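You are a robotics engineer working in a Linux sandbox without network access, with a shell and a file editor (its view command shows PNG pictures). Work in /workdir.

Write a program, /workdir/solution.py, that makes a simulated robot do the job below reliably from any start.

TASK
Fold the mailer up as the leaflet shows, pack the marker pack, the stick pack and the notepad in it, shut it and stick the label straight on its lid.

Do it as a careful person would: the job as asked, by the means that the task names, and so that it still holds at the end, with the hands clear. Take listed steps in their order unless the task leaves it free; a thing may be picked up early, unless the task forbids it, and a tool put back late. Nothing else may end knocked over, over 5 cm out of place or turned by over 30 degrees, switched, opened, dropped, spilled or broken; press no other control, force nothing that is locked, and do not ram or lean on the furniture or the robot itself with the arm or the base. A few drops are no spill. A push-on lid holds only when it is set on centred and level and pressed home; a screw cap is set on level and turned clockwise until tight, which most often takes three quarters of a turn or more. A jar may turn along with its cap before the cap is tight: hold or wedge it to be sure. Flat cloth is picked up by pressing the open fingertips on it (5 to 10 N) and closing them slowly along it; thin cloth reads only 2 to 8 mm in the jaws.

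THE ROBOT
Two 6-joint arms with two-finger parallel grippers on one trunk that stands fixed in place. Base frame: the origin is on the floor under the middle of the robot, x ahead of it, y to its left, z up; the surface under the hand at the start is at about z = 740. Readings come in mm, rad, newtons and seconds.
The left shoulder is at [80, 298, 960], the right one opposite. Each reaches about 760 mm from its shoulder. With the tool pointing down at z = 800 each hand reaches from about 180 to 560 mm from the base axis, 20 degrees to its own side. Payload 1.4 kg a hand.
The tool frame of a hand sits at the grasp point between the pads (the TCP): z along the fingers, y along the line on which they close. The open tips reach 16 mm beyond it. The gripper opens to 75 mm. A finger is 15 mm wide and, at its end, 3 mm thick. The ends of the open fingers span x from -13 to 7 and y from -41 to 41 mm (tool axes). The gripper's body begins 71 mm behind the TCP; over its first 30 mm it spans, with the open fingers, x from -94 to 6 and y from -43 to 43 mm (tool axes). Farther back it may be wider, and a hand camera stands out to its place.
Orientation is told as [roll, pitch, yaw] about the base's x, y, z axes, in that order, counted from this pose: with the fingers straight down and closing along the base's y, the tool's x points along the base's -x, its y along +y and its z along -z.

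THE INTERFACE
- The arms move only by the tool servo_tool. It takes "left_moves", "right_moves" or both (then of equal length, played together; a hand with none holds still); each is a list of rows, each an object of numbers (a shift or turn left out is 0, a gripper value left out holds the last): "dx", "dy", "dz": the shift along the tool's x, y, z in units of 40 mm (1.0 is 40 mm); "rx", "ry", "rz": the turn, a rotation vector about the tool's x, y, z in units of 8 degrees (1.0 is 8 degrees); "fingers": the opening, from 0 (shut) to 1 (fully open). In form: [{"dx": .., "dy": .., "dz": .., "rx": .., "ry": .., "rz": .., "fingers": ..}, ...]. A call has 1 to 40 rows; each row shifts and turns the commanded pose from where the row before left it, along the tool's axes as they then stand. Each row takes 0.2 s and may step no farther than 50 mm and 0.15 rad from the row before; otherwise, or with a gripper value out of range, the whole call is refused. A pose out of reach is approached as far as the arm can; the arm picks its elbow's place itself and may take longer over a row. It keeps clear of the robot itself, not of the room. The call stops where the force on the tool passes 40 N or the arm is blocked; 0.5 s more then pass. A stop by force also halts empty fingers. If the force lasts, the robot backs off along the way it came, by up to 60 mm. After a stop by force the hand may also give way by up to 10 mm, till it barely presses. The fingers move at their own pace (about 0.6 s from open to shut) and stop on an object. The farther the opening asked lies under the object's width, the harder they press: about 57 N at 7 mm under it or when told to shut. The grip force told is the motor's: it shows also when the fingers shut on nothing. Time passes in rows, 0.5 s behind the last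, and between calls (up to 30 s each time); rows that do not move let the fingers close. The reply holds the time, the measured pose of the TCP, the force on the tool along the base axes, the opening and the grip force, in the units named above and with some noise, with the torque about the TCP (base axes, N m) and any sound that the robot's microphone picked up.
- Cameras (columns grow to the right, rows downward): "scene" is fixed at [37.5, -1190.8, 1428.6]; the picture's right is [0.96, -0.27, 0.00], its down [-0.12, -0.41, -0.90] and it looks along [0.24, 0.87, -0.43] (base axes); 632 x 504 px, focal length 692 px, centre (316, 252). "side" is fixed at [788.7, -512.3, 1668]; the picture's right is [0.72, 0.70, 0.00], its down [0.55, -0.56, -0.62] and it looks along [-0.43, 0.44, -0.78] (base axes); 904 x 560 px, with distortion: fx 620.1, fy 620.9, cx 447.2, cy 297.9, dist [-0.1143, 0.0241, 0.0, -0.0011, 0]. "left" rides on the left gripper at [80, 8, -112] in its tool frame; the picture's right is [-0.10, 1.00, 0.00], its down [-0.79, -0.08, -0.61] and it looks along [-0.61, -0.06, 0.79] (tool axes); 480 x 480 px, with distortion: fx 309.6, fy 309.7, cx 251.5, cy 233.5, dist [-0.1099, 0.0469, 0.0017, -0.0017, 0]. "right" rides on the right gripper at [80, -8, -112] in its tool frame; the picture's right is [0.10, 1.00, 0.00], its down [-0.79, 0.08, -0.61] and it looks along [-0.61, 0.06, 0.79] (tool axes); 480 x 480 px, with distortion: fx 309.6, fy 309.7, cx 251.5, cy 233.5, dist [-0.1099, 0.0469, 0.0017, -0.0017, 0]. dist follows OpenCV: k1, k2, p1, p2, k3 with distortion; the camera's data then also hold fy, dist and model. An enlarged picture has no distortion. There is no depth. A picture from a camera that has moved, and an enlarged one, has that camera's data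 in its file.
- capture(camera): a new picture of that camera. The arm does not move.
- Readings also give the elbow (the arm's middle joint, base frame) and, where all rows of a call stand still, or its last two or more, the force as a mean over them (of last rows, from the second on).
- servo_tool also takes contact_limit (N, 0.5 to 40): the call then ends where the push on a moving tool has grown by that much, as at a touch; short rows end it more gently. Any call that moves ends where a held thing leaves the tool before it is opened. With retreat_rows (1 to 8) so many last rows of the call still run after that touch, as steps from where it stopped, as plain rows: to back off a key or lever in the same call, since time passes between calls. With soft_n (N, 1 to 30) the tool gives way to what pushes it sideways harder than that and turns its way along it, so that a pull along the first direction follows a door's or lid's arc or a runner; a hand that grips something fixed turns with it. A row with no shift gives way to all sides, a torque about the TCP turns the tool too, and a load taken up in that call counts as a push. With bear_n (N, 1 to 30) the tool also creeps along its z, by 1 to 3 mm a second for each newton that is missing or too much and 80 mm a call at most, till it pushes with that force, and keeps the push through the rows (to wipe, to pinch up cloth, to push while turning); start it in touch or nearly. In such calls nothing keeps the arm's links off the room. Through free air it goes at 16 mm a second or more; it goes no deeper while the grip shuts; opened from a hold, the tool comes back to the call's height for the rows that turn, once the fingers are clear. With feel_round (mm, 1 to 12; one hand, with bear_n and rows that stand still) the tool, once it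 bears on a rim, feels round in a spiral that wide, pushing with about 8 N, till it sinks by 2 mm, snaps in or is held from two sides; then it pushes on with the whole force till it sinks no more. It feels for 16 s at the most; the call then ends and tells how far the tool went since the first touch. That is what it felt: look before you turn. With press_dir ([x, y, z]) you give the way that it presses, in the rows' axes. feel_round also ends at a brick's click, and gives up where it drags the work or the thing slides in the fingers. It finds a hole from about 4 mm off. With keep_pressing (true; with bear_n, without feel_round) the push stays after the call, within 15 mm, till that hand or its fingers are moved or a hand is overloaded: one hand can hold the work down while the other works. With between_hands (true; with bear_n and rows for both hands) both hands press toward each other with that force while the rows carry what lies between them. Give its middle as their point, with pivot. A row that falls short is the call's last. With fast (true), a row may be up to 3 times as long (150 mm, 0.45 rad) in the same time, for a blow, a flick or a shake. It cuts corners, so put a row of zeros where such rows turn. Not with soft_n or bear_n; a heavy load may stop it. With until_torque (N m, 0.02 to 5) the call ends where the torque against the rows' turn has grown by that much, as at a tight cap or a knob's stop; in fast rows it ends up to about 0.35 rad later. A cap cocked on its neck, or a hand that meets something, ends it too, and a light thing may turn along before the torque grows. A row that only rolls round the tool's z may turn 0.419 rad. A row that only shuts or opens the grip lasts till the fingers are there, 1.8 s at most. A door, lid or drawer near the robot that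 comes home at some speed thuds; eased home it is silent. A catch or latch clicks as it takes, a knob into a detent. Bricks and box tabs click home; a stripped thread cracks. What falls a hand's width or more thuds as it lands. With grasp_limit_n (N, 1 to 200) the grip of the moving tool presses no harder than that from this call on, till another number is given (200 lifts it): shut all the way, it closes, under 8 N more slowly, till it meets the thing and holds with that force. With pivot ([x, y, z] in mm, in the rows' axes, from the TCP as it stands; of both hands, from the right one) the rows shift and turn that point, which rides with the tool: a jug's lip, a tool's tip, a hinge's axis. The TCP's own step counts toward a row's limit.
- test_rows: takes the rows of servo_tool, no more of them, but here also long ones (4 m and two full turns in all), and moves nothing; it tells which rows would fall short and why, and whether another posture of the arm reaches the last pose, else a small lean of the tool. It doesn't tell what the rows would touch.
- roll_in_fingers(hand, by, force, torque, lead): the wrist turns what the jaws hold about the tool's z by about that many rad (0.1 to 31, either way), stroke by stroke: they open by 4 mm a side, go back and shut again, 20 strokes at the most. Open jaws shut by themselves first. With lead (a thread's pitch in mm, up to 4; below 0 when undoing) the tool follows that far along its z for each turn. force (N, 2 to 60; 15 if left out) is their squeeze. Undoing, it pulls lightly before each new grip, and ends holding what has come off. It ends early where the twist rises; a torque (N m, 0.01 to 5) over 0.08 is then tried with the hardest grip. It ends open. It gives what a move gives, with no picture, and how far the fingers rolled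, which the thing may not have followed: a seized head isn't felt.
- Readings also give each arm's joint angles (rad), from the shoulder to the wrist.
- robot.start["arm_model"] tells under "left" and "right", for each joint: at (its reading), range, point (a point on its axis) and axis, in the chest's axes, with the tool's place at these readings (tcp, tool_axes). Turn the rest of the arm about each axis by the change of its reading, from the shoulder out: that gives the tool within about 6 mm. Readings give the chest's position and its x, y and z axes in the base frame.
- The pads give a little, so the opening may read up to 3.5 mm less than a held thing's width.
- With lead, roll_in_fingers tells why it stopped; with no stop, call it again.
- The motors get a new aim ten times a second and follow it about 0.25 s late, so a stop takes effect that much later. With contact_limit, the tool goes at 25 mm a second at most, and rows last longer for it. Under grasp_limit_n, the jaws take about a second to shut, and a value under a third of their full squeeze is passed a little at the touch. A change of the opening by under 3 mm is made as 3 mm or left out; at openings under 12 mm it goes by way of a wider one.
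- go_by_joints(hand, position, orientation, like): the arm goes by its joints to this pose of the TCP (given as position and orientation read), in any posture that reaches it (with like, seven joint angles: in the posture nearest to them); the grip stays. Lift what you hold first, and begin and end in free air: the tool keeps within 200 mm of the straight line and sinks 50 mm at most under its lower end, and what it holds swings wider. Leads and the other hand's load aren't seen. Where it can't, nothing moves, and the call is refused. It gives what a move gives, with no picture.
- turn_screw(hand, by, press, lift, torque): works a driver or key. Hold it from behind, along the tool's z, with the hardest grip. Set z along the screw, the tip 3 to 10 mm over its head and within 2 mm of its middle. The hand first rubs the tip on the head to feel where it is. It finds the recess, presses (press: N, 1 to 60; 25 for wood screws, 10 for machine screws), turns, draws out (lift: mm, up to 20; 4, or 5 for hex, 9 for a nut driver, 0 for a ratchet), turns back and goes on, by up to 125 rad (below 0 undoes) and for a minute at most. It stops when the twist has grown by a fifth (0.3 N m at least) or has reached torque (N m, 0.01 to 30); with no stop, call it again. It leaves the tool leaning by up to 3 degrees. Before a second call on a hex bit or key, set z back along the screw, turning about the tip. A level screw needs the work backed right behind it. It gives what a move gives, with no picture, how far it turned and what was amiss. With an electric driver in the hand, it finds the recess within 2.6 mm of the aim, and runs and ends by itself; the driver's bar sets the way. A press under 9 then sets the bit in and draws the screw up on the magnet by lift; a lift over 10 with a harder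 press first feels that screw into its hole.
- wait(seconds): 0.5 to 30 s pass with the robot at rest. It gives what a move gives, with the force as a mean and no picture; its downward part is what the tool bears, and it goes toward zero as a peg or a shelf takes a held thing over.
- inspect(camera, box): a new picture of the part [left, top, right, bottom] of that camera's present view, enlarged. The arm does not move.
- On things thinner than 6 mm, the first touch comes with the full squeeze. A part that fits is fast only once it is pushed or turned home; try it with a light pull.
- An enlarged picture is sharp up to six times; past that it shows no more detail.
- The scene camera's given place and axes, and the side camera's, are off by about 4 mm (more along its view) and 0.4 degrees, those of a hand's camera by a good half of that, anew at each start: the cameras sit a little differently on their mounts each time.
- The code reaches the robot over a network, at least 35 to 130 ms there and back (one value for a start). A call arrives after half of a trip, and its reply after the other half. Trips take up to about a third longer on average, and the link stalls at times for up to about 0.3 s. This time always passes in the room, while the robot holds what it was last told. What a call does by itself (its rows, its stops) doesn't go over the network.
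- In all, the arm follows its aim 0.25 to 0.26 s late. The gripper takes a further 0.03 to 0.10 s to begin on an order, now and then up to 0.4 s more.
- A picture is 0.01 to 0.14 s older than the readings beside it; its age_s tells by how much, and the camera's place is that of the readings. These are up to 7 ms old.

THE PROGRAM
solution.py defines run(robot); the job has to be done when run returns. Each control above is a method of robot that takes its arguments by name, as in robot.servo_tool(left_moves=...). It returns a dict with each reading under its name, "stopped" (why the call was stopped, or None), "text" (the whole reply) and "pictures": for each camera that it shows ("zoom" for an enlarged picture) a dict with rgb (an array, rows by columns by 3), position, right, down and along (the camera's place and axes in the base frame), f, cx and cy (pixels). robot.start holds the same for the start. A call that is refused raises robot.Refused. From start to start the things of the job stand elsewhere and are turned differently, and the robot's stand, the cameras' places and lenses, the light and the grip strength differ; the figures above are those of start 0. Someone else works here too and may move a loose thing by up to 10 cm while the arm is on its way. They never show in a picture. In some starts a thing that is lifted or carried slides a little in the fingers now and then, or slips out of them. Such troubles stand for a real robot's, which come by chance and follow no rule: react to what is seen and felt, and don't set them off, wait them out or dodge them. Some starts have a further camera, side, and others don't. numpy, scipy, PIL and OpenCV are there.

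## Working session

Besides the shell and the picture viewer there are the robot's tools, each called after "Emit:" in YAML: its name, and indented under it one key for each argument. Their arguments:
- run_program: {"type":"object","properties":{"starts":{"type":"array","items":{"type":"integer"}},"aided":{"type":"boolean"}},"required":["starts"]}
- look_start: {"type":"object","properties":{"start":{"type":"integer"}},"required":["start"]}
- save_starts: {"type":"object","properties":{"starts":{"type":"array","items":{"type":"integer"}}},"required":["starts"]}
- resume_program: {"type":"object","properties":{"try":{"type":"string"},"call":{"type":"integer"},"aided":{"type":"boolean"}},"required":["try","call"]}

Start 0 reads:
clock: 0.0
left_position: [342.4, 271.9, 955.4]
left_orientation: [0.009, -0.009, -0.01]
left_force: [-0.6, -0.2, 0.0]
left_moment: [0.02, -0.01, 0.01]
left_opening: 75.0
left_grasp_force: 0.1
left_joint angles: [0.093, 0.208, 0.0, 1.691, 1.234, 1.58, 0.082]
left_elbow: [134.1, 293.0, 1218.1]
right_position: [264.4, -75.8, 1000.1]
right_orientation: [0.0, -0.011, 0.01]
right_force: [0.1, -0.3, -0.3]
right_moment: [-0.03, -0.05, 0.0]
right_opening: 75.0
right_grasp_force: 0.0
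right_joint angles: [0.74, 0.237, 0.0, 1.477, 1.419, 1.578, 0.73]
right_elbow: [121.1, -244.8, 1217.0]
chest position: [0.1, 0.1, 960.1]
chest axes: [[1.0, -0.0002, 0.0], [0.0002, 1.0, 0.0], [0.0, 0.0, 1.0]]
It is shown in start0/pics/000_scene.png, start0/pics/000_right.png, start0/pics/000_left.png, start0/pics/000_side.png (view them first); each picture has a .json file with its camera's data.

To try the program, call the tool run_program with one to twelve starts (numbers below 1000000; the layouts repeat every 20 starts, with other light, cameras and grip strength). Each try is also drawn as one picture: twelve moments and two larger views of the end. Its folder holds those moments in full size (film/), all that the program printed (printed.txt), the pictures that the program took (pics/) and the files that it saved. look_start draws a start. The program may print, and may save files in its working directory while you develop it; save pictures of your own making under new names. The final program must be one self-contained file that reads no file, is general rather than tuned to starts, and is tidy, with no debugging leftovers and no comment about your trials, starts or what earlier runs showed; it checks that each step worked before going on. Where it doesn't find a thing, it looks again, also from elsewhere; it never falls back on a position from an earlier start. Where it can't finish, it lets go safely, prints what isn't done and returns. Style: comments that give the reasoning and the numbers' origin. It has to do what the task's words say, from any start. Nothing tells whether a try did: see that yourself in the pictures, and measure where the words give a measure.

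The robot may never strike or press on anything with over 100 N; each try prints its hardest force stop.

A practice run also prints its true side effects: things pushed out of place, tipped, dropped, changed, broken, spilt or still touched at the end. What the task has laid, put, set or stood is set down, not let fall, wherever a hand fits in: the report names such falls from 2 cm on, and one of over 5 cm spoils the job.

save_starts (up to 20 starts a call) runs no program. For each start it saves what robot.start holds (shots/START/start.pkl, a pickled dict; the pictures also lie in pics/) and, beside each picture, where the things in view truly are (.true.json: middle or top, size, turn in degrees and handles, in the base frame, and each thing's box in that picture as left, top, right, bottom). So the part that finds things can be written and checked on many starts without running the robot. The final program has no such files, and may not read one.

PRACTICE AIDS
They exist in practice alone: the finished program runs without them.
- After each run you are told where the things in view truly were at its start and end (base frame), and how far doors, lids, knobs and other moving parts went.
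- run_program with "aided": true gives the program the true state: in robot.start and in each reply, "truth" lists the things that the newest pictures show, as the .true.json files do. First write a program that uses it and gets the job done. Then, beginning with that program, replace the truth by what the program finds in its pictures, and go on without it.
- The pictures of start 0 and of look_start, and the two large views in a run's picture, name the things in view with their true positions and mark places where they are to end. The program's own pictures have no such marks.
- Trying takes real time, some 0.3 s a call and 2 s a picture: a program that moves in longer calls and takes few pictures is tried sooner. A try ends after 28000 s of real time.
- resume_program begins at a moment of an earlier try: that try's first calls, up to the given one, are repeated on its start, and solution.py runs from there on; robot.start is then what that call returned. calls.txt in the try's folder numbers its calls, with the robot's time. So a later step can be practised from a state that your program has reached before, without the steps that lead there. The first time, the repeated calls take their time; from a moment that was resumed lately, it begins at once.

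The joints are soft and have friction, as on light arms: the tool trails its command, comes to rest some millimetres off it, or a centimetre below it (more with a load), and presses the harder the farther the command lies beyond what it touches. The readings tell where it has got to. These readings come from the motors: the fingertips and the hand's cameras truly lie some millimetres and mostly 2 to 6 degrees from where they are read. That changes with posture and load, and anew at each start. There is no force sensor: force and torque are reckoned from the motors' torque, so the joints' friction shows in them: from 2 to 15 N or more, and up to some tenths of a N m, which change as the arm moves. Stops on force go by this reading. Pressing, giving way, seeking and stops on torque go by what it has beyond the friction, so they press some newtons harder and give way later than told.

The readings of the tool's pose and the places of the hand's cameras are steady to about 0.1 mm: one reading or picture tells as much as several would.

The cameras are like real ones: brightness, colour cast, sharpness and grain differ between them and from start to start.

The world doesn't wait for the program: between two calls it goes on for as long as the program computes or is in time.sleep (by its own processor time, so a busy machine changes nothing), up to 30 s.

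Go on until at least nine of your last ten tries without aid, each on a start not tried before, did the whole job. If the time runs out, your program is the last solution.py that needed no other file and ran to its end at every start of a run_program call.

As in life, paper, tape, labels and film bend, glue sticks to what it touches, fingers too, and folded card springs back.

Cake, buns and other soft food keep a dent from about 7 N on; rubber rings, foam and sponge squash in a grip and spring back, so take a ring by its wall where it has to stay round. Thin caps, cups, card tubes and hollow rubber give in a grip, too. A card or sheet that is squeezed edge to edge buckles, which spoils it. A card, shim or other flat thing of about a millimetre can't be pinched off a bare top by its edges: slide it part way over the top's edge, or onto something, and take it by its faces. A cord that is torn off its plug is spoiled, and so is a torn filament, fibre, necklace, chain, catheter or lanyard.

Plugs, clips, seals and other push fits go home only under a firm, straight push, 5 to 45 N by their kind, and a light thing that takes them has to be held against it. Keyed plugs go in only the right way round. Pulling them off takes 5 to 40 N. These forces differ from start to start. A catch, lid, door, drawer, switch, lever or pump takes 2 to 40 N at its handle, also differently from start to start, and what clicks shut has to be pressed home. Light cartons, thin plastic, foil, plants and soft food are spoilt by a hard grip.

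```bash
cd /workdir; ls -laR . | head -60; nproc; free -g; python3 -c "import numpy, scipy, cv2, PIL; print(numpy.__version__, scipy.__version__, cv2.__version__, PIL.__version__)"; python3 --version
```

```text
.:
total 16
drwxr-xr-x  4 agent agent 4096 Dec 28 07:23 .
drwxr-xr-x 22 root  root  4096 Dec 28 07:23 ..
drwxr-xr-x  2 agent agent 4096 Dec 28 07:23 pics
drwxr-xr-x  3 agent agent 4096 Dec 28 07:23 start0

./pics:
total 8
drwxr-xr-x 2 agent agent 4096 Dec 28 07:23 .
drwxr-xr-x 4 agent agent 4096 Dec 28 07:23 ..

./start0:
total 12
drwxr-xr-x 3 agent agent 4096 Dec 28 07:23 .
drwxr-xr-x 4 agent agent 4096 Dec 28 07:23 ..
drwxr-xr-x 2 agent agent 4096 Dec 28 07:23 pics

./start0/pics:
total 1800
drwxr-xr-x 2 agent agent   4096 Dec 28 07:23 .
drwxr-xr-x 3 agent agent   4096 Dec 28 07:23 ..
-rw-r--r-- 1 agent agent    276 Jan  1  1970 000_left.json
-rw-r--r-- 1 agent agent 328063 Jan  1  1970 000_left.png
-rw-r--r-- 1 agent agent    275 Jan  1  1970 000_right.json
-rw-r--r-- 1 agent agent 309735 Jan  1  1970 000_right.png
-rw-r--r-- 1 agent agent    196 Jan  1  1970 000_scene.json
-rw-r--r-- 1 agent agent 470570 Jan  1  1970 000_scene.png
-rw-r--r-- 1 agent agent    272 Jan  1  1970 000_side.json
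-rw-r--r-- 1 agent agent 702802 Jan  1  1970 000_side.png
2
               total        used        free      shared  buff/cache   available
Mem:               3           0           3           0           0           3
Swap:              0           0           0
2.3.5 1.16.1 4.12.0 12.3.0
Python 3.13.15
```

View /workdir/start0/pics/000_scene.png

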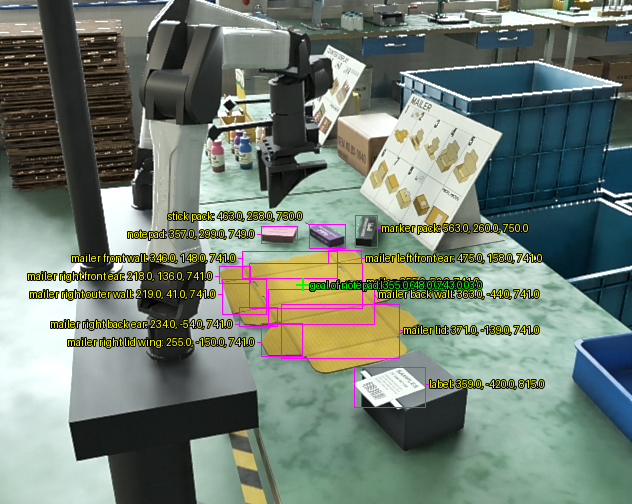

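View /workdir/start0/pics/000_side.png

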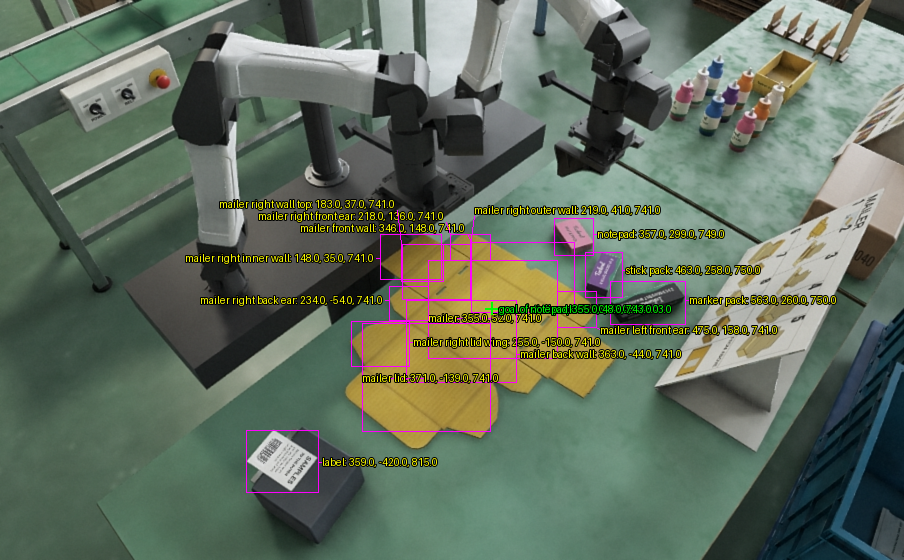

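View /workdir/start0/pics/000_left.png

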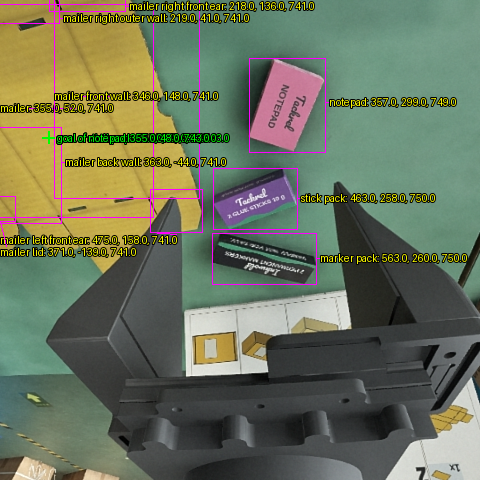

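View /workdir/start0/pics/000_right.png

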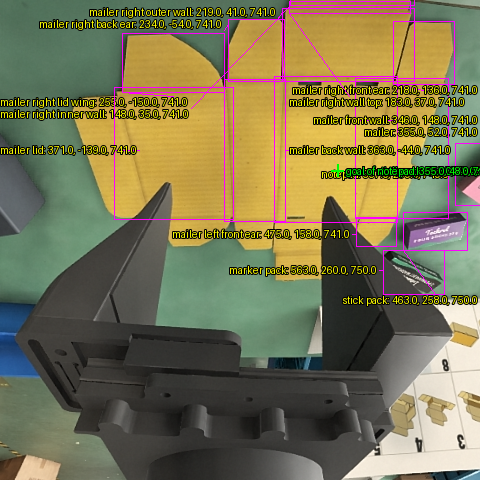

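Emit:
save_starts:
  starts: [0,1,2,3,4,5,6,7,8,9,10,11,12,13,14,15,16,17,18,19]

```text
shots/0: start.pkl, pics/000_scene.true.json, pics/000_right.true.json, pics/000_left.true.json, pics/000_side.true.json
shots/1: start.pkl, pics/000_scene.true.json, pics/000_right.true.json, pics/000_left.true.json, pics/000_side.true.json
shots/2: start.pkl, pics/000_scene.true.json, pics/000_right.true.json, pics/000_left.true.json, pics/000_side.true.json
shots/3: start.pkl, pics/000_scene.true.json, pics/000_right.true.json, pics/000_left.true.json, pics/000_side.true.json
shots/4: start.pkl, pics/000_scene.true.json, pics/000_right.true.json, pics/000_left.true.json, pics/000_side.true.json
shots/5: start.pkl, pics/000_scene.true.json, pics/000_right.true.json, pics/000_left.true.json, pics/000_side.true.json
shots/6: start.pkl, pics/000_scene.true.json, pics/000_right.true.json, pics/000_left.true.json, pics/000_side.true.json
shots/7: start.pkl, pics/000_scene.true.json, pics/000_right.true.json, pics/000_left.true.json, pics/000_side.true.json
shots/8: start.pkl, pics/000_scene.true.json, pics/000_right.true.json, pics/000_left.true.json, pics/000_side.true.json
shots/9: start.pkl, pics/000_scene.true.json, pics/000_right.true.json, pics/000_left.true.json, pics/000_side.true.json
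shots/10: start.pkl, pics/000_scene.true.json, pics/000_right.true.json, pics/000_left.true.json, pics/000_side.true.json
shots/11: start.pkl, pics/000_scene.true.json, pics/000_right.true.json, pics/000_left.true.json, pics/000_side.true.json
shots/12: start.pkl, pics/000_scene.true.json, pics/000_right.true.json, pics/000_left.true.json, pics/000_side.true.json
shots/13: start.pkl, pics/000_scene.true.json, pics/000_right.true.json, pics/000_left.true.json, pics/000_side.true.json
shots/14: start.pkl, pics/000_scene.true.json, pics/000_right.true.json, pics/000_left.true.json, pics/000_side.true.json
shots/15: start.pkl, pics/000_scene.true.json, pics/000_right.true.json, pics/000_left.true.json, pics/000_side.true.json
shots/16: start.pkl, pics/000_scene.true.json, pics/000_right.true.json, pics/000_left.true.json, pics/000_side.true.json
shots/17: start.pkl, pics/000_scene.true.json, pics/000_right.true.json, pics/000_left.true.json, pics/000_side.true.json
shots/18: start.pkl, pics/000_scene.true.json, pics/000_right.true.json, pics/000_left.true.json, pics/000_side.true.json
shots/19: start.pkl, pics/000_scene.true.json, pics/000_right.true.json, pics/000_left.true.json, pics/000_side.true.json
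```

```bash
cd /workdir; cat start0/pics/*.json; ls -R shots | head -30
```

```text
{"position": [261.5, 279.8, 1066.5], "right": [0.1071, 0.9942, 0.0113], "down": [0.7812, -0.0912, 0.6176], "along": [0.6151, -0.0573, -0.7864], "f": 309.6, "cx": 251.5, "cy": 233.5, "fy": 309.7, "dist": [-0.1099, 0.0469, 0.0017, -0.0017, 0], "model": "radial", "age_s": 0.027}{"position": [183.1, -83.9, 1110.9], "right": [-0.1076, 0.9942, 0.0002], "down": [0.7797, 0.0843, 0.6204], "along": [0.6168, 0.0669, -0.7842], "f": 309.6, "cx": 251.5, "cy": 233.5, "fy": 309.7, "dist": [-0.1099, 0.0469, 0.0017, -0.0017, 0], "model": "radial", "age_s": 0.023}{"position": [37.5, -1190.8, 1428.6], "right": [0.9629, -0.2698, 0.0], "down": [-0.1159, -0.4137, -0.903], "along": [0.2436, 0.8695, -0.4297], "f": 692.4, "cx": 316.0, "cy": 252.0, "age_s": 0.073}{"position": [788.7, -512.3, 1668.0], "right": [0.7157, 0.6984, 0.0], "down": [0.5479, -0.5614, -0.6202], "along": [-0.4332, 0.4439, -0.7844], "f": 620.1, "cx": 447.2, "cy": 297.9, "fy": 620.9, "dist": [-0.1143, 0.0241, 0.0, -0.0011, 0], "model": "radial", "age_s": 0.041}shots:
0
1
10
11
12
13
14
15
16
17
18
19
2
3
4
5
6
7
8
9

shots/0:
pics
start.pkl

shots/0/pics:
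000_left.json
000_left.png
000_left.true.json
```

```bash
cd /workdir; python3 -c "
import pickle, json
s=pickle.load(open('shots/0/start.pkl','rb'))
for k,v in s.items():
    if k=='pictures':
        for c,p in v.items(): print(c,{a:(b.shape if hasattr(b,'shape') else b) for a,b in p.items()})
    else: print(k,':',v)
"; cat shots/0/pics/000_side.true.json
```

```text
stopped : None
text : clock: 0.0
left_position: [342.4, 271.9, 955.4]
left_orientation: [0.009, -0.009, -0.01]
left_force: [-0.6, -0.2, 0.0]
left_moment: [0.02, -0.01, 0.01]
left_opening: 75.0
left_grasp_force: 0.1
left_joint angles: [0.093, 0.208, 0.0, 1.691, 1.234, 1.58, 0.082]
left_elbow: [134.1, 293.0, 1218.1]
right_position: [264.4, -75.8, 1000.1]
right_orientation: [0.0, -0.011, 0.01]
right_force: [0.1, -0.3, -0.3]
right_moment: [-0.03, -0.05, 0.0]
right_opening: 75.0
right_grasp_force: 0.0
right_joint angles: [0.74, 0.237, 0.0, 1.477, 1.419, 1.578, 0.73]
right_elbow: [121.1, -244.8, 1217.0]
chest position: [0.1, 0.1, 960.1]
chest axes: [[1.0, -0.0002, 0.0], [0.0002, 1.0, 0.0], [0.0, 0.0, 1.0]]
clock : 0.0
left_position : [342.4, 271.9, 955.4]
left_orientation : [0.009, -0.009, -0.01]
left_force : [-0.6, -0.2, 0.0]
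left_moment : [0.02, -0.01, 0.01]
left_opening : 75.0
left_grasp_force : 0.1
left_joint angles : [0.093, 0.208, 0.0, 1.691, 1.234, 1.58, 0.082]
left_elbow : [134.1, 293.0, 1218.1]
right_position : [264.4, -75.8, 1000.1]
right_orientation : [0.0, -0.011, 0.01]
right_force : [0.1, -0.3, -0.3]
right_moment : [-0.03, -0.05, 0.0]
right_opening : 75.0
right_grasp_force : 0.0
right_joint angles : [0.74, 0.237, 0.0, 1.477, 1.419, 1.578, 0.73]
right_elbow : [121.1, -244.8, 1217.0]
chest position : [0.1, 0.1, 960.1]
chest axes : [[1.0, -0.0002, 0.0], [0.0002, 1.0, 0.0], [0.0, 0.0, 1.0]]
scene {'position': (3,), 'right': (3,), 'down': (3,), 'along': (3,), 'f': 692.4, 'cx': 316.0, 'cy': 252.0, 'age_s': 0.073, 'rgb': (504, 632, 3)}
right {'position': (3,), 'right': (3,), 'down': (3,), 'along': (3,), 'f': 309.6, 'cx': 251.5, 'cy': 233.5, 'fy': 309.7, 'dist': (5,), 'model': 'radial', 'age_s': 0.023, 'rgb': (480, 480, 3)}
left {'position': (3,), 'right': (3,), 'down': (3,), 'along': (3,), 'f': 309.6, 'cx': 251.5, 'cy': 233.5, 'fy': 309.7, 'dist': (5,), 'model': 'radial', 'age_s': 0.027, 'rgb': (480, 480, 3)}
side {'position': (3,), 'right': (3,), 'down': (3,), 'along': (3,), 'f': 620.1, 'cx': 447.2, 'cy': 297.9, 'fy': 620.9, 'dist': (5,), 'model': 'radial', 'age_s': 0.041, 'rgb': (560, 904, 3)}
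arm_model : {'left': {'at': [0.0918, 0.20787, 0.0, 1.69157, 1.23447, 1.58022, 0.08203], 'range': [[-2.58309, 3.01942], [-1.53589, 2.05949], [0.0, 0.0], [0.03491, 3.05433], [-1.53589, 1.53589], [0.03491, 3.10669], [-2.05949, 2.05949]], 'point': [[60.0, 300.0, -40.9], [79.9, 298.1, 0.0], [79.9, 298.1, 0.0], [134.2, 293.1, 258.3], [384.3, 270.1, 236.0], [424.2, 266.5, 162.3], [385.2, 270.4, 126.7]], 'axis': [[0.0, 0.0, -1.0], [0.0917, 0.9958, 0.0], [0.0, 0.0, 0.0], [0.0917, 0.9958, 0.0], [0.0917, 0.9958, 0.0], [0.9958, -0.0917, 0.0077], [-0.0085, -0.0087, 0.9999]], 'slides': [False, False, False, False, False, False, False], 'tcp': [342.3, 272.0, -4.6], 'tool_axes': [[-0.9999, 0.0099, -0.0084], [0.0098, 0.9999, 0.0088], [0.0085, 0.0087, -0.9999]]}, 'right': {'at': [0.73932, 0.23806, 0.0, 1.47655, 1.41948, 1.57848, 0.72902], 'range': [[-2.58309, 3.01942], [-1.53589, 2.05949], [0.0, 0.0], [0.03491, 3.05433], [-1.53589, 1.53589], [0.03491, 3.10669], [-2.05949, 2.05949]], 'point': [[60.0, -300.0, -40.9], [74.8, -286.5, 0.0], [74.8, -286.5, 0.0], [120.8, -244.6, 256.6], [306.3, -75.4, 280.8], [335.9, -48.4, 207.1], [307.1, -75.1, 171.5]], 'axis': [[0.0, 0.0, 1.0], [-0.6737, 0.739, 0.0], [0.0, 0.0, 0.0], [-0.6737, 0.739, 0.0], [-0.6737, 0.739, 0.0], [-0.739, -0.6737, -0.0076], [0.0107, -0.0006, -0.9999]], 'slides': [False, False, False, False, False, False, False], 'tcp': [264.5, -75.6, 40.1], 'tool_axes': [[-0.9999, -0.0102, -0.0107], [-0.0102, 0.9999, -0.0007], [0.0107, -0.0006, -0.9999]]}}
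{"time_s": 0.0, "things": [{"name": "mailer", "centre": [355.0, 52.0, 741.0], "size": [206.0, 128.0, 3.0], "yaw": -175.0, "tilt": 0, "foot_top_z": [740.0, 743.0], "box": [428, 260, 557, 358]}, {"name": "marker pack", "centre": [563.0, 260.0, 750.0], "size": [140.0, 40.0, 20.0], "yaw": -115.0, "tilt": 0, "foot_top_z": [740.0, 760.0], "box": [610, 281, 685, 324]}, {"name": "mailer inside", "top": [355.0, 48.0, 743.0], "size": [162.0, 101.0], "yaw": -175.0}, {"name": "stick pack", "centre": [463.0, 258.0, 750.0], "size": [90.0, 42.0, 21.0], "yaw": 108.0, "tilt": 0, "foot_top_z": [740.0, 761.0], "box": [585, 252, 622, 297]}, {"name": "notepad", "centre": [357.0, 299.0, 749.0], "size": [76.0, 50.0, 18.0], "yaw": -25.0, "tilt": 0, "foot_top_z": [740.0, 758.0], "box": [554, 218, 593, 255]}, {"name": "label", "centre": [359.0, -420.0, 815.0], "size": [60.0, 85.0, 0.0], "yaw": -77.0, "tilt": 0, "foot_top_z": [814.0, 816.0], "box": [246, 430, 318, 492]}, {"name": "mailer front wall", "centre": [346.0, 148.0, 741.0], "moves": "turns", "axis": [1.0, 0.08, 0.0], "pivot": [349.0, 116.0, 741.0], "now": 0.0, "shut_open": [90.0, 0.0], "box": [471, 242, 574, 312]}, {"name": "mailer right back ear", "centre": [234.0, -54.0, 741.0], "handles": [[211.0, -52.0, 741.0]], "moves": "turns", "axis": [-0.08, 1.0, 0.0], "pivot": [263.0, -53.0, 741.0], "now": 0.0, "shut_open": [90.0, 0.0], "box": [389, 286, 428, 320]}, {"name": "mailer right lid wing", "centre": [255.0, -150.0, 741.0], "handles": [[232.0, -165.0, 741.0]], "moves": "turns", "axis": [-0.08, 1.0, 0.0], "pivot": [279.0, -145.0, 741.0], "now": 0.0, "shut_open": [90.0, 0.0], "box": [351, 321, 409, 366]}, {"name": "mailer left front ear", "centre": [475.0, 158.0, 741.0], "handles": [[498.0, 156.0, 741.0]], "moves": "turns", "axis": [0.08,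 -1.0, 0.0], "pivot": [446.0, 157.0, 741.0], "now": -0.0, "shut_open": [90.0, 0.0], "box": [557, 291, 596, 327]}, {"name": "mailer back wall", "centre": [363.0, -44.0, 741.0], "moves": "turns", "axis": [-1.0, -0.08, 0.0], "pivot": [360.0, -12.0, 741.0], "now": -0.0, "shut_open": [90.0, 0.0], "box": [406, 300, 516, 382]}, {"name": "mailer right front ear", "centre": [218.0, 136.0, 741.0], "handles": [[196.0, 130.0, 741.0]], "moves": "turns", "axis": [-0.08, 1.0, 0.0], "pivot": [247.0, 140.0, 741.0], "now": -0.0, "shut_open": [90.0, 0.0], "box": [450, 234, 490, 260]}, {"name": "mailer right outer wall", "centre": [219.0, 41.0, 741.0], "moves": "turns", "axis": [-0.08, 1.0, 0.0], "pivot": [252.0, 43.0, 741.0], "now": -0.0, "shut_open": [90.0, 0.0], "box": [402, 244, 470, 299]}, {"name": "mailer right wall top", "centre": [183.0, 37.0, 741.0], "moves": "turns", "axis": [-0.08, 1.0, 0.0], "pivot": [187.0, 38.0, 741.0], "now": -0.0, "shut_open": [90.0, 0.0], "box": [401, 244, 443, 281]}, {"name": "mailer lid", "centre": [371.0, -139.0, 741.0], "moves": "turns", "axis": [-1.0, -0.08, 0.0], "pivot": [365.0, -77.0, 741.0], "now": 0.0, "shut_open": [90.0, 0.0], "box": [362, 323, 490, 431]}, {"name": "mailer right inner wall", "centre": [148.0, 35.0, 741.0], "handles": [[124.0, 32.0, 741.0]], "moves": "turns", "axis": [-0.08, 1.0, 0.0], "pivot": [180.0, 37.0, 741.0], "now": -0.0, "shut_open": [90.0, 0.0], "box": [380, 234, 441, 279]}]}
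```

View /workdir/shots/0/pics/000_side.png

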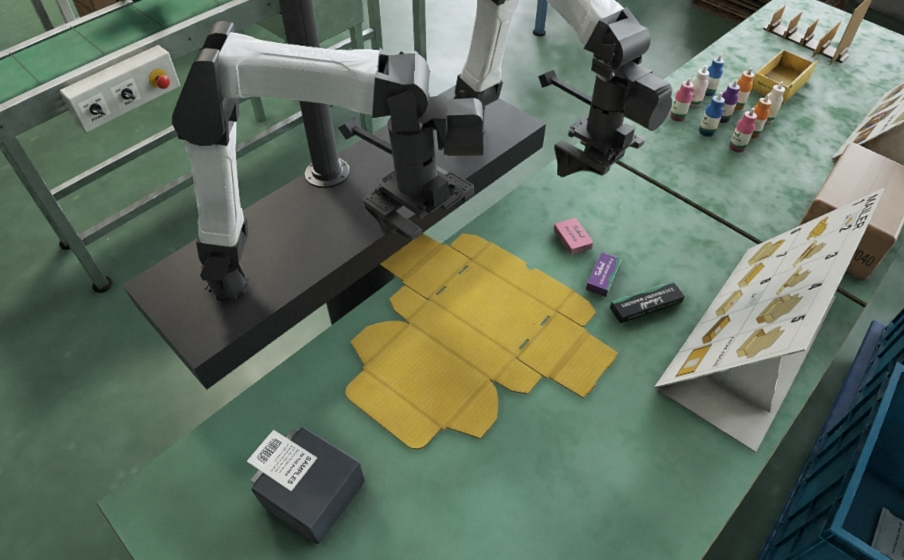

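```bash
cd /workdir; cat > dump.py <<'E'
import json,glob,pickle,sys
for s in range(20):
    th={}
    cams=[]
    for f in sorted(glob.glob(f'shots/{s}/pics/*.true.json')):
        cams.append(f.split('_')[-1].split('.')[0])
        for t in json.load(open(f))['things']:
            th.setdefault(t['name'],t)
    st=pickle.load(open(f'shots/{s}/start.pkl','rb'))
    print('==',s,cams,st['left_position'],st['right_position'],st['chest position'],st['pictures']['scene']['position'],st['pictures']['scene']['rgb'].shape)
    for n in ['mailer','mailer inside','marker pack','stick pack','notepad','label']:
        if n in th:
            t=th[n]; print('   ',n,t.get('centre',t.get('top')),t['size'],t['yaw'],t.get('foot_top_z'))
    print('    other:',[n for n in th if not n.startswith('mailer') and n not in ['marker pack','stick pack','notepad','label']])
E
python3 dump.py
```

```text
== 0 ['left', 'right', 'scene', 'side'] [342.4, 271.9, 955.4] [264.4, -75.8, 1000.1] [0.1, 0.1, 960.1] [   37.5 -1190.8  1428.6] (504, 632, 3)
    mailer [355.0, 52.0, 741.0] [206.0, 128.0, 3.0] -175.0 [740.0, 743.0]
    mailer inside [355.0, 48.0, 743.0] [162.0, 101.0] -175.0 None
    marker pack [563.0, 260.0, 750.0] [140.0, 40.0, 20.0] -115.0 [740.0, 760.0]
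    stick pack [463.0, 258.0, 750.0] [90.0, 42.0, 21.0] 108.0 [740.0, 761.0]
    notepad [357.0, 299.0, 749.0] [76.0, 50.0, 18.0] -25.0 [740.0, 758.0]
    label [359.0, -420.0, 815.0] [60.0, 85.0, 0.0] -77.0 [814.0, 816.0]
    other: []
== 1 ['left', 'right', 'scene', 'side'] [357.7, 170.7, 955.7] [318.0, -104.2, 956.1] [0.1, 0.0, 960.1] [ 212.7  960.7 1296.4] (504, 632, 3)
    mailer [437.0, -112.0, 741.0] [206.0, 128.0, 3.0] 2.0 [740.0, 743.0]
    mailer inside [437.0, -108.0, 743.0] [162.0, 101.0] 2.0 None
    marker pack [487.0, 335.0, 750.0] [140.0, 40.0, 20.0] 25.0 [740.0, 760.0]
    stick pack [247.0, 209.0, 750.0] [90.0, 42.0, 21.0] 148.0 [740.0, 761.0]
    notepad [266.0, 430.0, 749.0] [76.0, 50.0, 18.0] -51.0 [740.0, 758.0]
    label [256.0, -389.0, 815.0] [60.0, 85.0, 0.0] -79.0 [814.0, 816.0]
    other: []
== 2 ['left', 'right', 'scene', 'side'] [272.6, 320.8, 998.0] [305.6, -377.6, 954.9] [-0.1, -0.1, 960.0] [ 206.9 1035.1 1076. ] (504, 632, 3)
    mailer [383.0, 50.0, 741.0] [206.0, 128.0, 3.0] -91.0 [740.0, 743.0]
    mailer inside [387.0, 50.0, 743.0] [162.0, 101.0] -91.0 None
    marker pack [549.0, 373.0, 750.0] [140.0, 40.0, 20.0] 176.0 [740.0, 760.0]
    stick pack [503.0, 534.0, 750.0] [90.0, 42.0, 21.0] -147.0 [740.0, 761.0]
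    notepad [352.0, 505.0, 749.0] [76.0, 50.0, 18.0] 48.0 [740.0, 758.0]
    label [478.0, -359.0, 815.0] [60.0, 85.0, 0.0] -59.0 [814.0, 816.0]
    other: ['label feeder']
== 3 ['left', 'right', 'scene', 'side'] [321.3, 531.2, 950.0] [333.3, -517.1, 955.6] [0.1, -0.1, 960.2] [ -36.6 -872.7 1163. ] (504, 632, 3)
    mailer [466.0, -85.0, 741.0] [206.0, 128.0, 3.0] -114.0 [740.0, 743.0]
    mailer inside [469.0, -87.0, 743.0] [162.0, 101.0] -114.0 None
    marker pack [701.0, 332.0, 750.0] [140.0, 40.0, 20.0] 63.0 [740.0, 760.0]
    stick pack [558.0, 290.0, 750.0] [90.0, 42.0, 21.0] 19.0 [740.0, 761.0]
    notepad [425.0, 200.0, 749.0] [76.0, 50.0, 18.0] 117.0 [740.0, 758.0]
    label [405.0, -472.0, 815.0] [60.0, 85.0, 0.0] -52.0 [814.0, 816.0]
    other: ['label feeder', 'pink display bottle', 'blue display bottle']
== 4 ['left', 'right', 'scene', 'side'] [158.7, 539.2, 982.9] [273.2, 21.4, 956.4] [-0.1, 0.2, 960.1] [ 255.  1105.  1217.5] (504, 632, 3)
    mailer [413.0, 218.0, 741.0] [206.0, 128.0, 3.0] -141.0 [740.0, 743.0]
    mailer inside [415.0, 215.0, 743.0] [162.0, 101.0] -141.0 None
    marker pack [323.0, 533.0, 750.0] [140.0, 40.0, 20.0] -141.0 [740.0, 760.0]
    stick pack [453.0, 467.0, 750.0] [90.0, 42.0, 21.0] -58.0 [740.0, 761.0]
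    notepad [234.0, 398.0, 749.0] [76.0, 50.0, 18.0] -104.0 [740.0, 758.0]
    label [385.0, -205.0, 815.0] [60.0, 85.0, 0.0] -102.0 [814.0, 816.0]
    other: ['label feeder']
== 5 ['left', 'right', 'scene', 'side'] [238.2, 603.1, 955.4] [271.7, -25.0, 956.5] [0.1, -0.0, 960.1] [  115.  -1010.7  1378.1] (504, 632, 3)
    mailer [448.0, 91.0, 741.0] [206.0, 128.0, 3.0] -113.0 [740.0, 743.0]
    mailer inside [452.0, 90.0, 743.0] [162.0, 101.0] -113.0 None
    marker pack [561.0, 557.0, 750.0] [140.0, 40.0, 20.0] 20.0 [740.0, 760.0]
    stick pack [541.0, 455.0, 750.0] [90.0, 42.0, 21.0] 9.0 [740.0, 761.0]
    notepad [684.0, 229.0, 749.0] [76.0, 50.0, 18.0] -54.0 [740.0, 758.0]
    label [489.0, -236.0, 815.0] [60.0, 85.0, 0.0] -95.0 [814.0, 816.0]
    other: ['label feeder']
== 6 ['left', 'right', 'scene', 'side'] [367.5, 341.3, 955.9] [272.8, 8.3, 956.2] [-0.1, -0.1, 960.0] [ -31.7  972.  1240.5] (504, 632, 3)
    mailer [293.0, 50.0, 741.0] [206.0, 128.0, 3.0] -97.0 [740.0, 743.0]
    mailer inside [297.0, 50.0, 743.0] [162.0, 101.0] -97.0 None
    marker pack [367.0, 360.0, 750.0] [140.0, 40.0, 20.0] -5.0 [740.0, 760.0]
    stick pack [522.0, 384.0, 750.0] [90.0, 42.0, 21.0] 75.0 [740.0, 761.0]
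    notepad [349.0, 489.0, 749.0] [76.0, 50.0, 18.0] 118.0 [740.0, 758.0]
    label [268.0, -364.0, 815.0] [60.0, 85.0, 0.0] -70.0 [814.0, 816.0]
    other: []
== 7 ['left', 'right', 'scene', 'side'] [281.2, 340.8, 955.1] [273.3, -6.3, 956.5] [-0.0, 0.0, 959.9] [ 142.  1077.5 1254.1] (504, 632, 3)
    mailer [353.0, 88.0, 741.0] [206.0, 128.0, 3.0] -124.0 [740.0, 743.0]
    mailer inside [356.0, 85.0, 743.0] [162.0, 101.0] -124.0 None
    marker pack [428.0, 473.0, 750.0] [140.0, 40.0, 20.0] 82.0 [740.0, 760.0]
    stick pack [569.0, 283.0, 750.0] [90.0, 42.0, 21.0] -34.0 [740.0, 761.0]
    notepad [240.0, 435.0, 749.0] [76.0, 50.0, 18.0] 2.0 [740.0, 758.0]
    label [395.0, -347.0, 815.0] [60.0, 85.0, 0.0] -77.0 [814.0, 816.0]
    other: []
== 8 ['left', 'right', 'scene', 'side'] [344.0, 247.2, 955.5] [292.3, -406.3, 952.6] [0.1, -0.2, 960.0] [ 183.5  994.2 1231.1] (504, 632, 3)
    mailer [386.0, -13.0, 741.0] [206.0, 128.0, 3.0] -112.0 [740.0, 743.0]
    mailer inside [390.0, -14.0, 743.0] [162.0, 101.0] -112.0 None
    marker pack [471.0, 487.0, 750.0] [140.0, 40.0, 20.0] 167.0 [740.0, 760.0]
    stick pack [312.0, 372.0, 750.0] [90.0, 42.0, 21.0] -93.0 [740.0, 761.0]
    notepad [303.0, 237.0, 749.0] [76.0, 50.0, 18.0] -21.0 [740.0, 758.0]
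    label [398.0, -379.0, 815.0] [60.0, 85.0, 0.0] -84.0 [814.0, 816.0]
    other: ['label feeder']
== 9 ['left', 'right', 'scene', 'side'] [337.0, 209.6, 984.0] [320.4, -94.8, 956.1] [-0.0, -0.2, 960.2] [  51.5 -878.5 1194. ] (504, 632, 3)
    mailer [457.0, -36.0, 741.0] [206.0, 128.0, 3.0] 125.0 [740.0, 743.0]
    mailer inside [454.0, -38.0, 743.0] [162.0, 101.0] 125.0 None
    marker pack [607.0, 297.0, 750.0] [140.0, 40.0, 20.0] 131.0 [740.0, 760.0]
    stick pack [335.0, 258.0, 750.0] [90.0, 42.0, 21.0] -106.0 [740.0, 761.0]
    notepad [605.0, 156.0, 749.0] [76.0, 50.0, 18.0] 139.0 [740.0, 758.0]
    label [458.0, -408.0, 815.0] [60.0, 85.0, 0.0] -78.0 [814.0, 816.0]
    other: []
== 10 ['left', 'right', 'scene', 'side'] [305.1, 252.4, 1002.3] [273.4, -16.5, 955.7] [-0.0, -0.0, 960.1] [ 127.3 1015.4 1127.8] (504, 632, 3)
    mailer [316.0, 62.0, 741.0] [206.0, 128.0, 3.0] -89.0 [740.0, 743.0]
    mailer inside [320.0, 62.0, 743.0] [162.0, 101.0] -89.0 None
    marker pack [381.0, 367.0, 750.0] [140.0, 40.0, 20.0] 177.0 [740.0, 760.0]
    stick pack [303.0, 461.0, 750.0] [90.0, 42.0, 21.0] 122.0 [740.0, 761.0]
    notepad [573.0, 277.0, 749.0] [76.0, 50.0, 18.0] -10.0 [740.0, 758.0]
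    label [529.0, -198.0, 815.0] [60.0, 85.0, 0.0] -88.0 [814.0, 816.0]
    other: []
== 11 ['left', 'right', 'scene', 'side'] [294.6, 265.9, 1026.2] [272.9, 1.8, 956.5] [0.0, 0.0, 960.0] [  83.8 1055.8 1127. ] (504, 632, 3)
    mailer [345.0, 61.0, 741.0] [206.0, 128.0, 3.0] -98.0 [740.0, 743.0]
    mailer inside [349.0, 60.0, 743.0] [162.0, 101.0] -98.0 None
    marker pack [533.0, 319.0, 750.0] [140.0, 40.0, 20.0] -98.0 [740.0, 760.0]
    stick pack [509.0, 485.0, 750.0] [90.0, 42.0, 21.0] -46.0 [740.0, 761.0]
    notepad [327.0, 407.0, 749.0] [76.0, 50.0, 18.0] -45.0 [740.0, 758.0]
    label [284.0, -310.0, 815.0] [60.0, 85.0, 0.0] -97.0 [814.0, 816.0]
    other: []
== 12 ['left', 'right', 'scene', 'side'] [281.5, 365.9, 1000.3] [272.2, 14.2, 956.7] [0.2, -0.1, 959.9] [ 138.  1094.4 1181.4] (504, 632, 3)
    mailer [433.0, 134.0, 741.0] [206.0, 128.0, 3.0] 136.0 [740.0, 743.0]
    mailer inside [430.0, 131.0, 743.0] [162.0, 101.0] 136.0 None
    marker pack [467.0, 450.0, 750.0] [140.0, 40.0, 20.0] -79.0 [740.0, 760.0]
    stick pack [200.0, 309.0, 750.0] [90.0, 42.0, 21.0] -99.0 [740.0, 761.0]
    notepad [276.0, 427.0, 749.0] [76.0, 50.0, 18.0] -102.0 [740.0, 758.0]
    label [352.0, -286.0, 815.0] [60.0, 85.0, 0.0] -63.0 [814.0, 816.0]
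    other: []
== 13 ['left', 'right', 'scene', 'side'] [273.0, 437.8, 973.5] [242.8, -480.8, 994.1] [-0.1, 0.1, 960.2] [ 322.8 1006.5 1113.7] (504, 632, 3)
    mailer [494.0, -181.0, 741.0] [206.0, 128.0, 3.0] -3.0 [740.0, 743.0]
    mailer inside [494.0, -177.0, 743.0] [162.0, 101.0] -3.0 None
    marker pack [583.0, 262.0, 750.0] [140.0, 40.0, 20.0] -63.0 [740.0, 760.0]
    stick pack [366.0, 160.0, 750.0] [90.0, 42.0, 21.0] 176.0 [740.0, 761.0]
    notepad [261.0, 206.0, 749.0] [76.0, 50.0, 18.0] -70.0 [740.0, 758.0]
    label [515.0, -412.0, 815.0] [60.0, 85.0, 0.0] -113.0 [814.0, 816.0]
    other: ['label feeder']
== 14 ['left', 'right', 'scene', 'side'] [256.1, 589.7, 955.9] [270.3, -47.6, 987.5] [-0.1, -0.0, 960.1] [  29.5 -708.1 1180.6] (504, 632, 3)
    mailer [448.0, 75.0, 741.0] [206.0, 128.0, 3.0] -79.0 [740.0, 743.0]
    mailer inside [451.0, 76.0, 743.0] [162.0, 101.0] -79.0 None
    marker pack [699.0, 331.0, 750.0] [140.0, 40.0, 20.0] -55.0 [740.0, 760.0]
    stick pack [575.0, 340.0, 750.0] [90.0, 42.0, 21.0] -163.0 [740.0, 761.0]
    notepad [391.0, 382.0, 749.0] [76.0, 50.0, 18.0] -98.0 [740.0, 758.0]
    label [639.0, -242.0, 815.0] [60.0, 85.0, 0.0] -122.0 [814.0, 816.0]
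    other: []
== 15 ['left', 'right', 'scene', 'side'] [259.9, 82.8, 1000.7] [259.9, -459.2, 1005.8] [0.0, -0.0, 960.1] [  73.9 -986.5 1073.7] (504, 632, 3)
    mailer [434.0, -78.0, 741.0] [206.0, 128.0, 3.0] -92.0 [740.0, 743.0]
    mailer inside [438.0, -78.0, 743.0] [162.0, 101.0] -92.0 None
    marker pack [614.0, 168.0, 750.0] [140.0, 40.0, 20.0] -47.0 [740.0, 760.0]
    stick pack [480.0, 265.0, 750.0] [90.0, 42.0, 21.0] -138.0 [740.0, 761.0]
    notepad [381.0, 298.0, 749.0] [76.0, 50.0, 18.0] 92.0 [740.0, 758.0]
    label [581.0, -488.0, 815.0] [60.0, 85.0, 0.0] -82.0 [814.0, 816.0]
    other: []
== 16 ['left', 'right', 'scene', 'side'] [317.3, 239.9, 1027.4] [268.8, -57.9, 955.7] [-0.1, 0.1, 960.1] [   2.1 1273.  1187.6] (504, 632, 3)
    mailer [456.0, 111.0, 741.0] [206.0, 128.0, 3.0] -111.0 [740.0, 743.0]
    mailer inside [460.0, 109.0, 743.0] [162.0, 101.0] -111.0 None
    marker pack [626.0, 427.0, 750.0] [140.0, 40.0, 20.0] 85.0 [740.0, 760.0]
    stick pack [388.0, 360.0, 750.0] [90.0, 42.0, 21.0] 128.0 [740.0, 761.0]
    notepad [677.0, 264.0, 749.0] [76.0, 50.0, 18.0] 146.0 [740.0, 758.0]
    label [419.0, -369.0, 815.0] [60.0, 85.0, 0.0] -82.0 [814.0, 816.0]
    other: []
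== 17 ['left', 'right', 'scene', 'side'] [367.9, 323.8, 955.5] [308.0, -367.3, 953.2] [-0.1, -0.0, 960.0] [ -12.5 1066.2 1182.8] (504, 632, 3)
    mailer [371.0, 85.0, 741.0] [206.0, 128.0, 3.0] -163.0 [740.0, 743.0]
    mailer inside [372.0, 81.0, 743.0] [162.0, 101.0] -163.0 None
    marker pack [402.0, 383.0, 750.0] [140.0, 40.0, 20.0] 83.0 [740.0, 760.0]
    stick pack [519.0, 501.0, 750.0] [90.0, 42.0, 21.0] -72.0 [740.0, 761.0]
    notepad [234.0, 285.0, 749.0] [76.0, 50.0, 18.0] 57.0 [740.0, 758.0]
    label [289.0, -285.0, 815.0] [60.0, 85.0, 0.0] -99.0 [814.0, 816.0]
    other: ['label feeder']
== 18 ['left', 'right', 'scene', 'side'] [353.5, 179.5, 955.5] [265.0, -71.6, 981.2] [-0.2, -0.0, 960.0] [ 136.8 -951.8 1217.2] (504, 632, 3)
    mailer [407.0, -6.0, 741.0] [206.0, 128.0, 3.0] -97.0 [740.0, 743.0]
    mailer inside [411.0, -7.0, 743.0] [162.0, 101.0] -97.0 None
    marker pack [486.0, 372.0, 750.0] [140.0, 40.0, 20.0] 124.0 [740.0, 760.0]
    stick pack [638.0, 286.0, 750.0] [90.0, 42.0, 21.0] -115.0 [740.0, 761.0]
    notepad [339.0, 298.0, 749.0] [76.0, 50.0, 18.0] -50.0 [740.0, 758.0]
    label [462.0, -426.0, 815.0] [60.0, 85.0, 0.0] -115.0 [814.0, 816.0]
    other: []
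== 19 ['left', 'right', 'scene', 'side'] [208.2, 514.0, 1019.9] [269.3, -47.2, 956.0] [-0.1, -0.1, 960.0] [ 373.5 1062.4 1232.3] (504, 632, 3)
    mailer [441.0, 41.0, 741.0] [206.0, 128.0, 3.0] -94.0 [740.0, 743.0]
    mailer inside [445.0, 41.0, 743.0] [162.0, 101.0] -94.0 None
    marker pack [404.0, 420.0, 750.0] [140.0, 40.0, 20.0] 45.0 [740.0, 760.0]
    stick pack [544.0, 448.0, 750.0] [90.0, 42.0, 21.0] 0.0 [740.0, 761.0]
    notepad [583.0, 337.0, 749.0] [76.0, 50.0, 18.0] 23.0 [740.0, 758.0]
    label [503.0, -336.0, 815.0] [60.0, 85.0, 0.0] -74.0 [814.0, 816.0]
    other: []
```

```bash
cd /workdir; mkdir -p v; python3 -c "
from PIL import Image
for k in range(2):
    W=Image.new('RGB',(4*480,3*384))
    for i in range(10):
        s=k*10+i
        im=Image.open(f'shots/{s}/pics/000_scene.png').convert('RGB').resize((480,384))
        W.paste(im,((i%4)*480,(i//4)*384))
    W.save(f'v/scenes{k}.png')
"
```

```text
(no output)
```

View /workdir/v/scenes0.png

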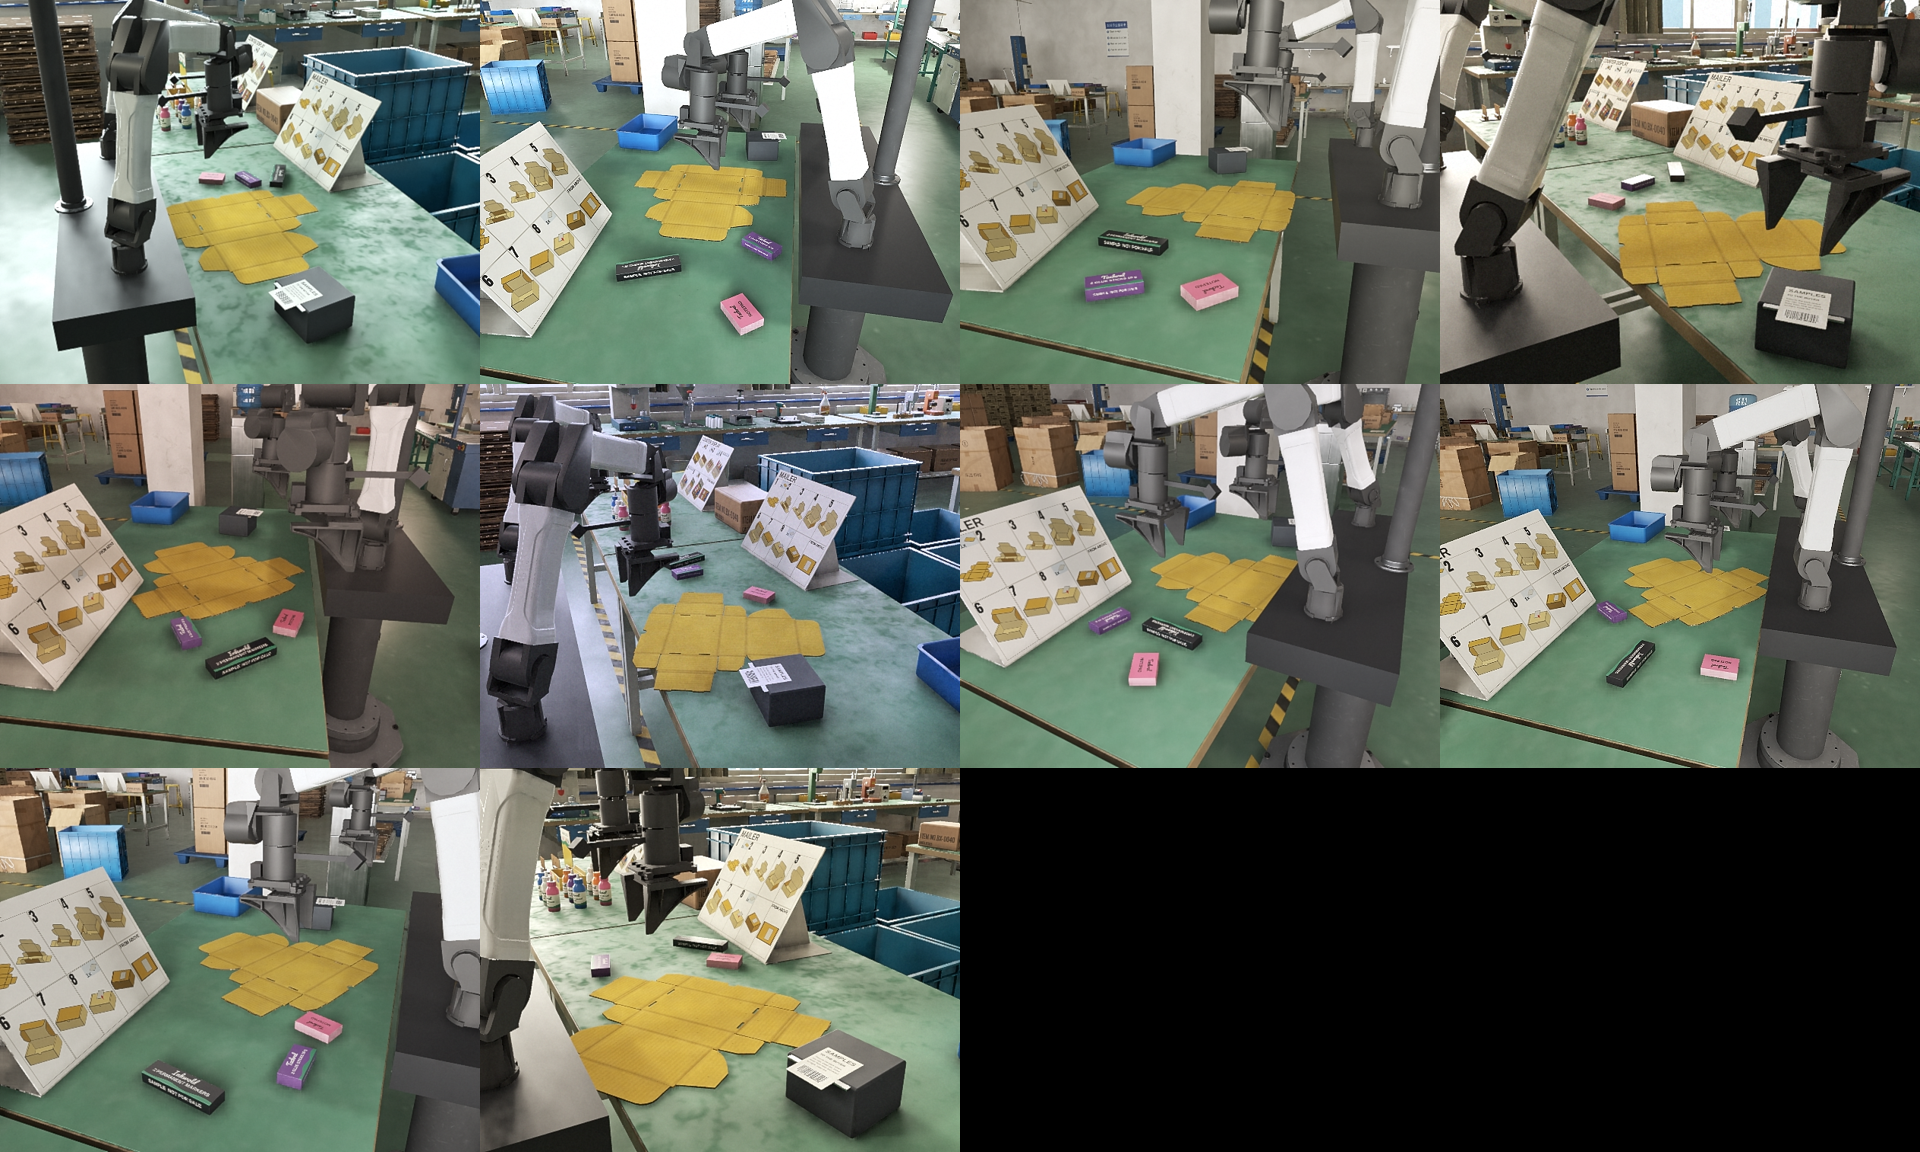

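```bash
cd /workdir; python3 -c "
from PIL import Image
for k in range(2):
    W=Image.new('RGB',(3*640,4*397))
    for i in range(10):
        s=k*10+i
        im=Image.open(f'shots/{s}/pics/000_side.png').convert('RGB'); print(im.size,end=' '); im=im.resize((640,397))
        W.paste(im,((i%3)*640,(i//3)*397))
    W.save(f'v/sides{k}.png')
"
```

```text
(904, 560) (904, 560) (904, 560) (904, 560) (904, 560) (904, 560) (904, 560) (904, 560) (904, 560) (904, 560) (904, 560) (904, 560) (904, 560) (904, 560) (904, 560) (904, 560) (904, 560) (904, 560) (904, 560) (904, 560) 
```

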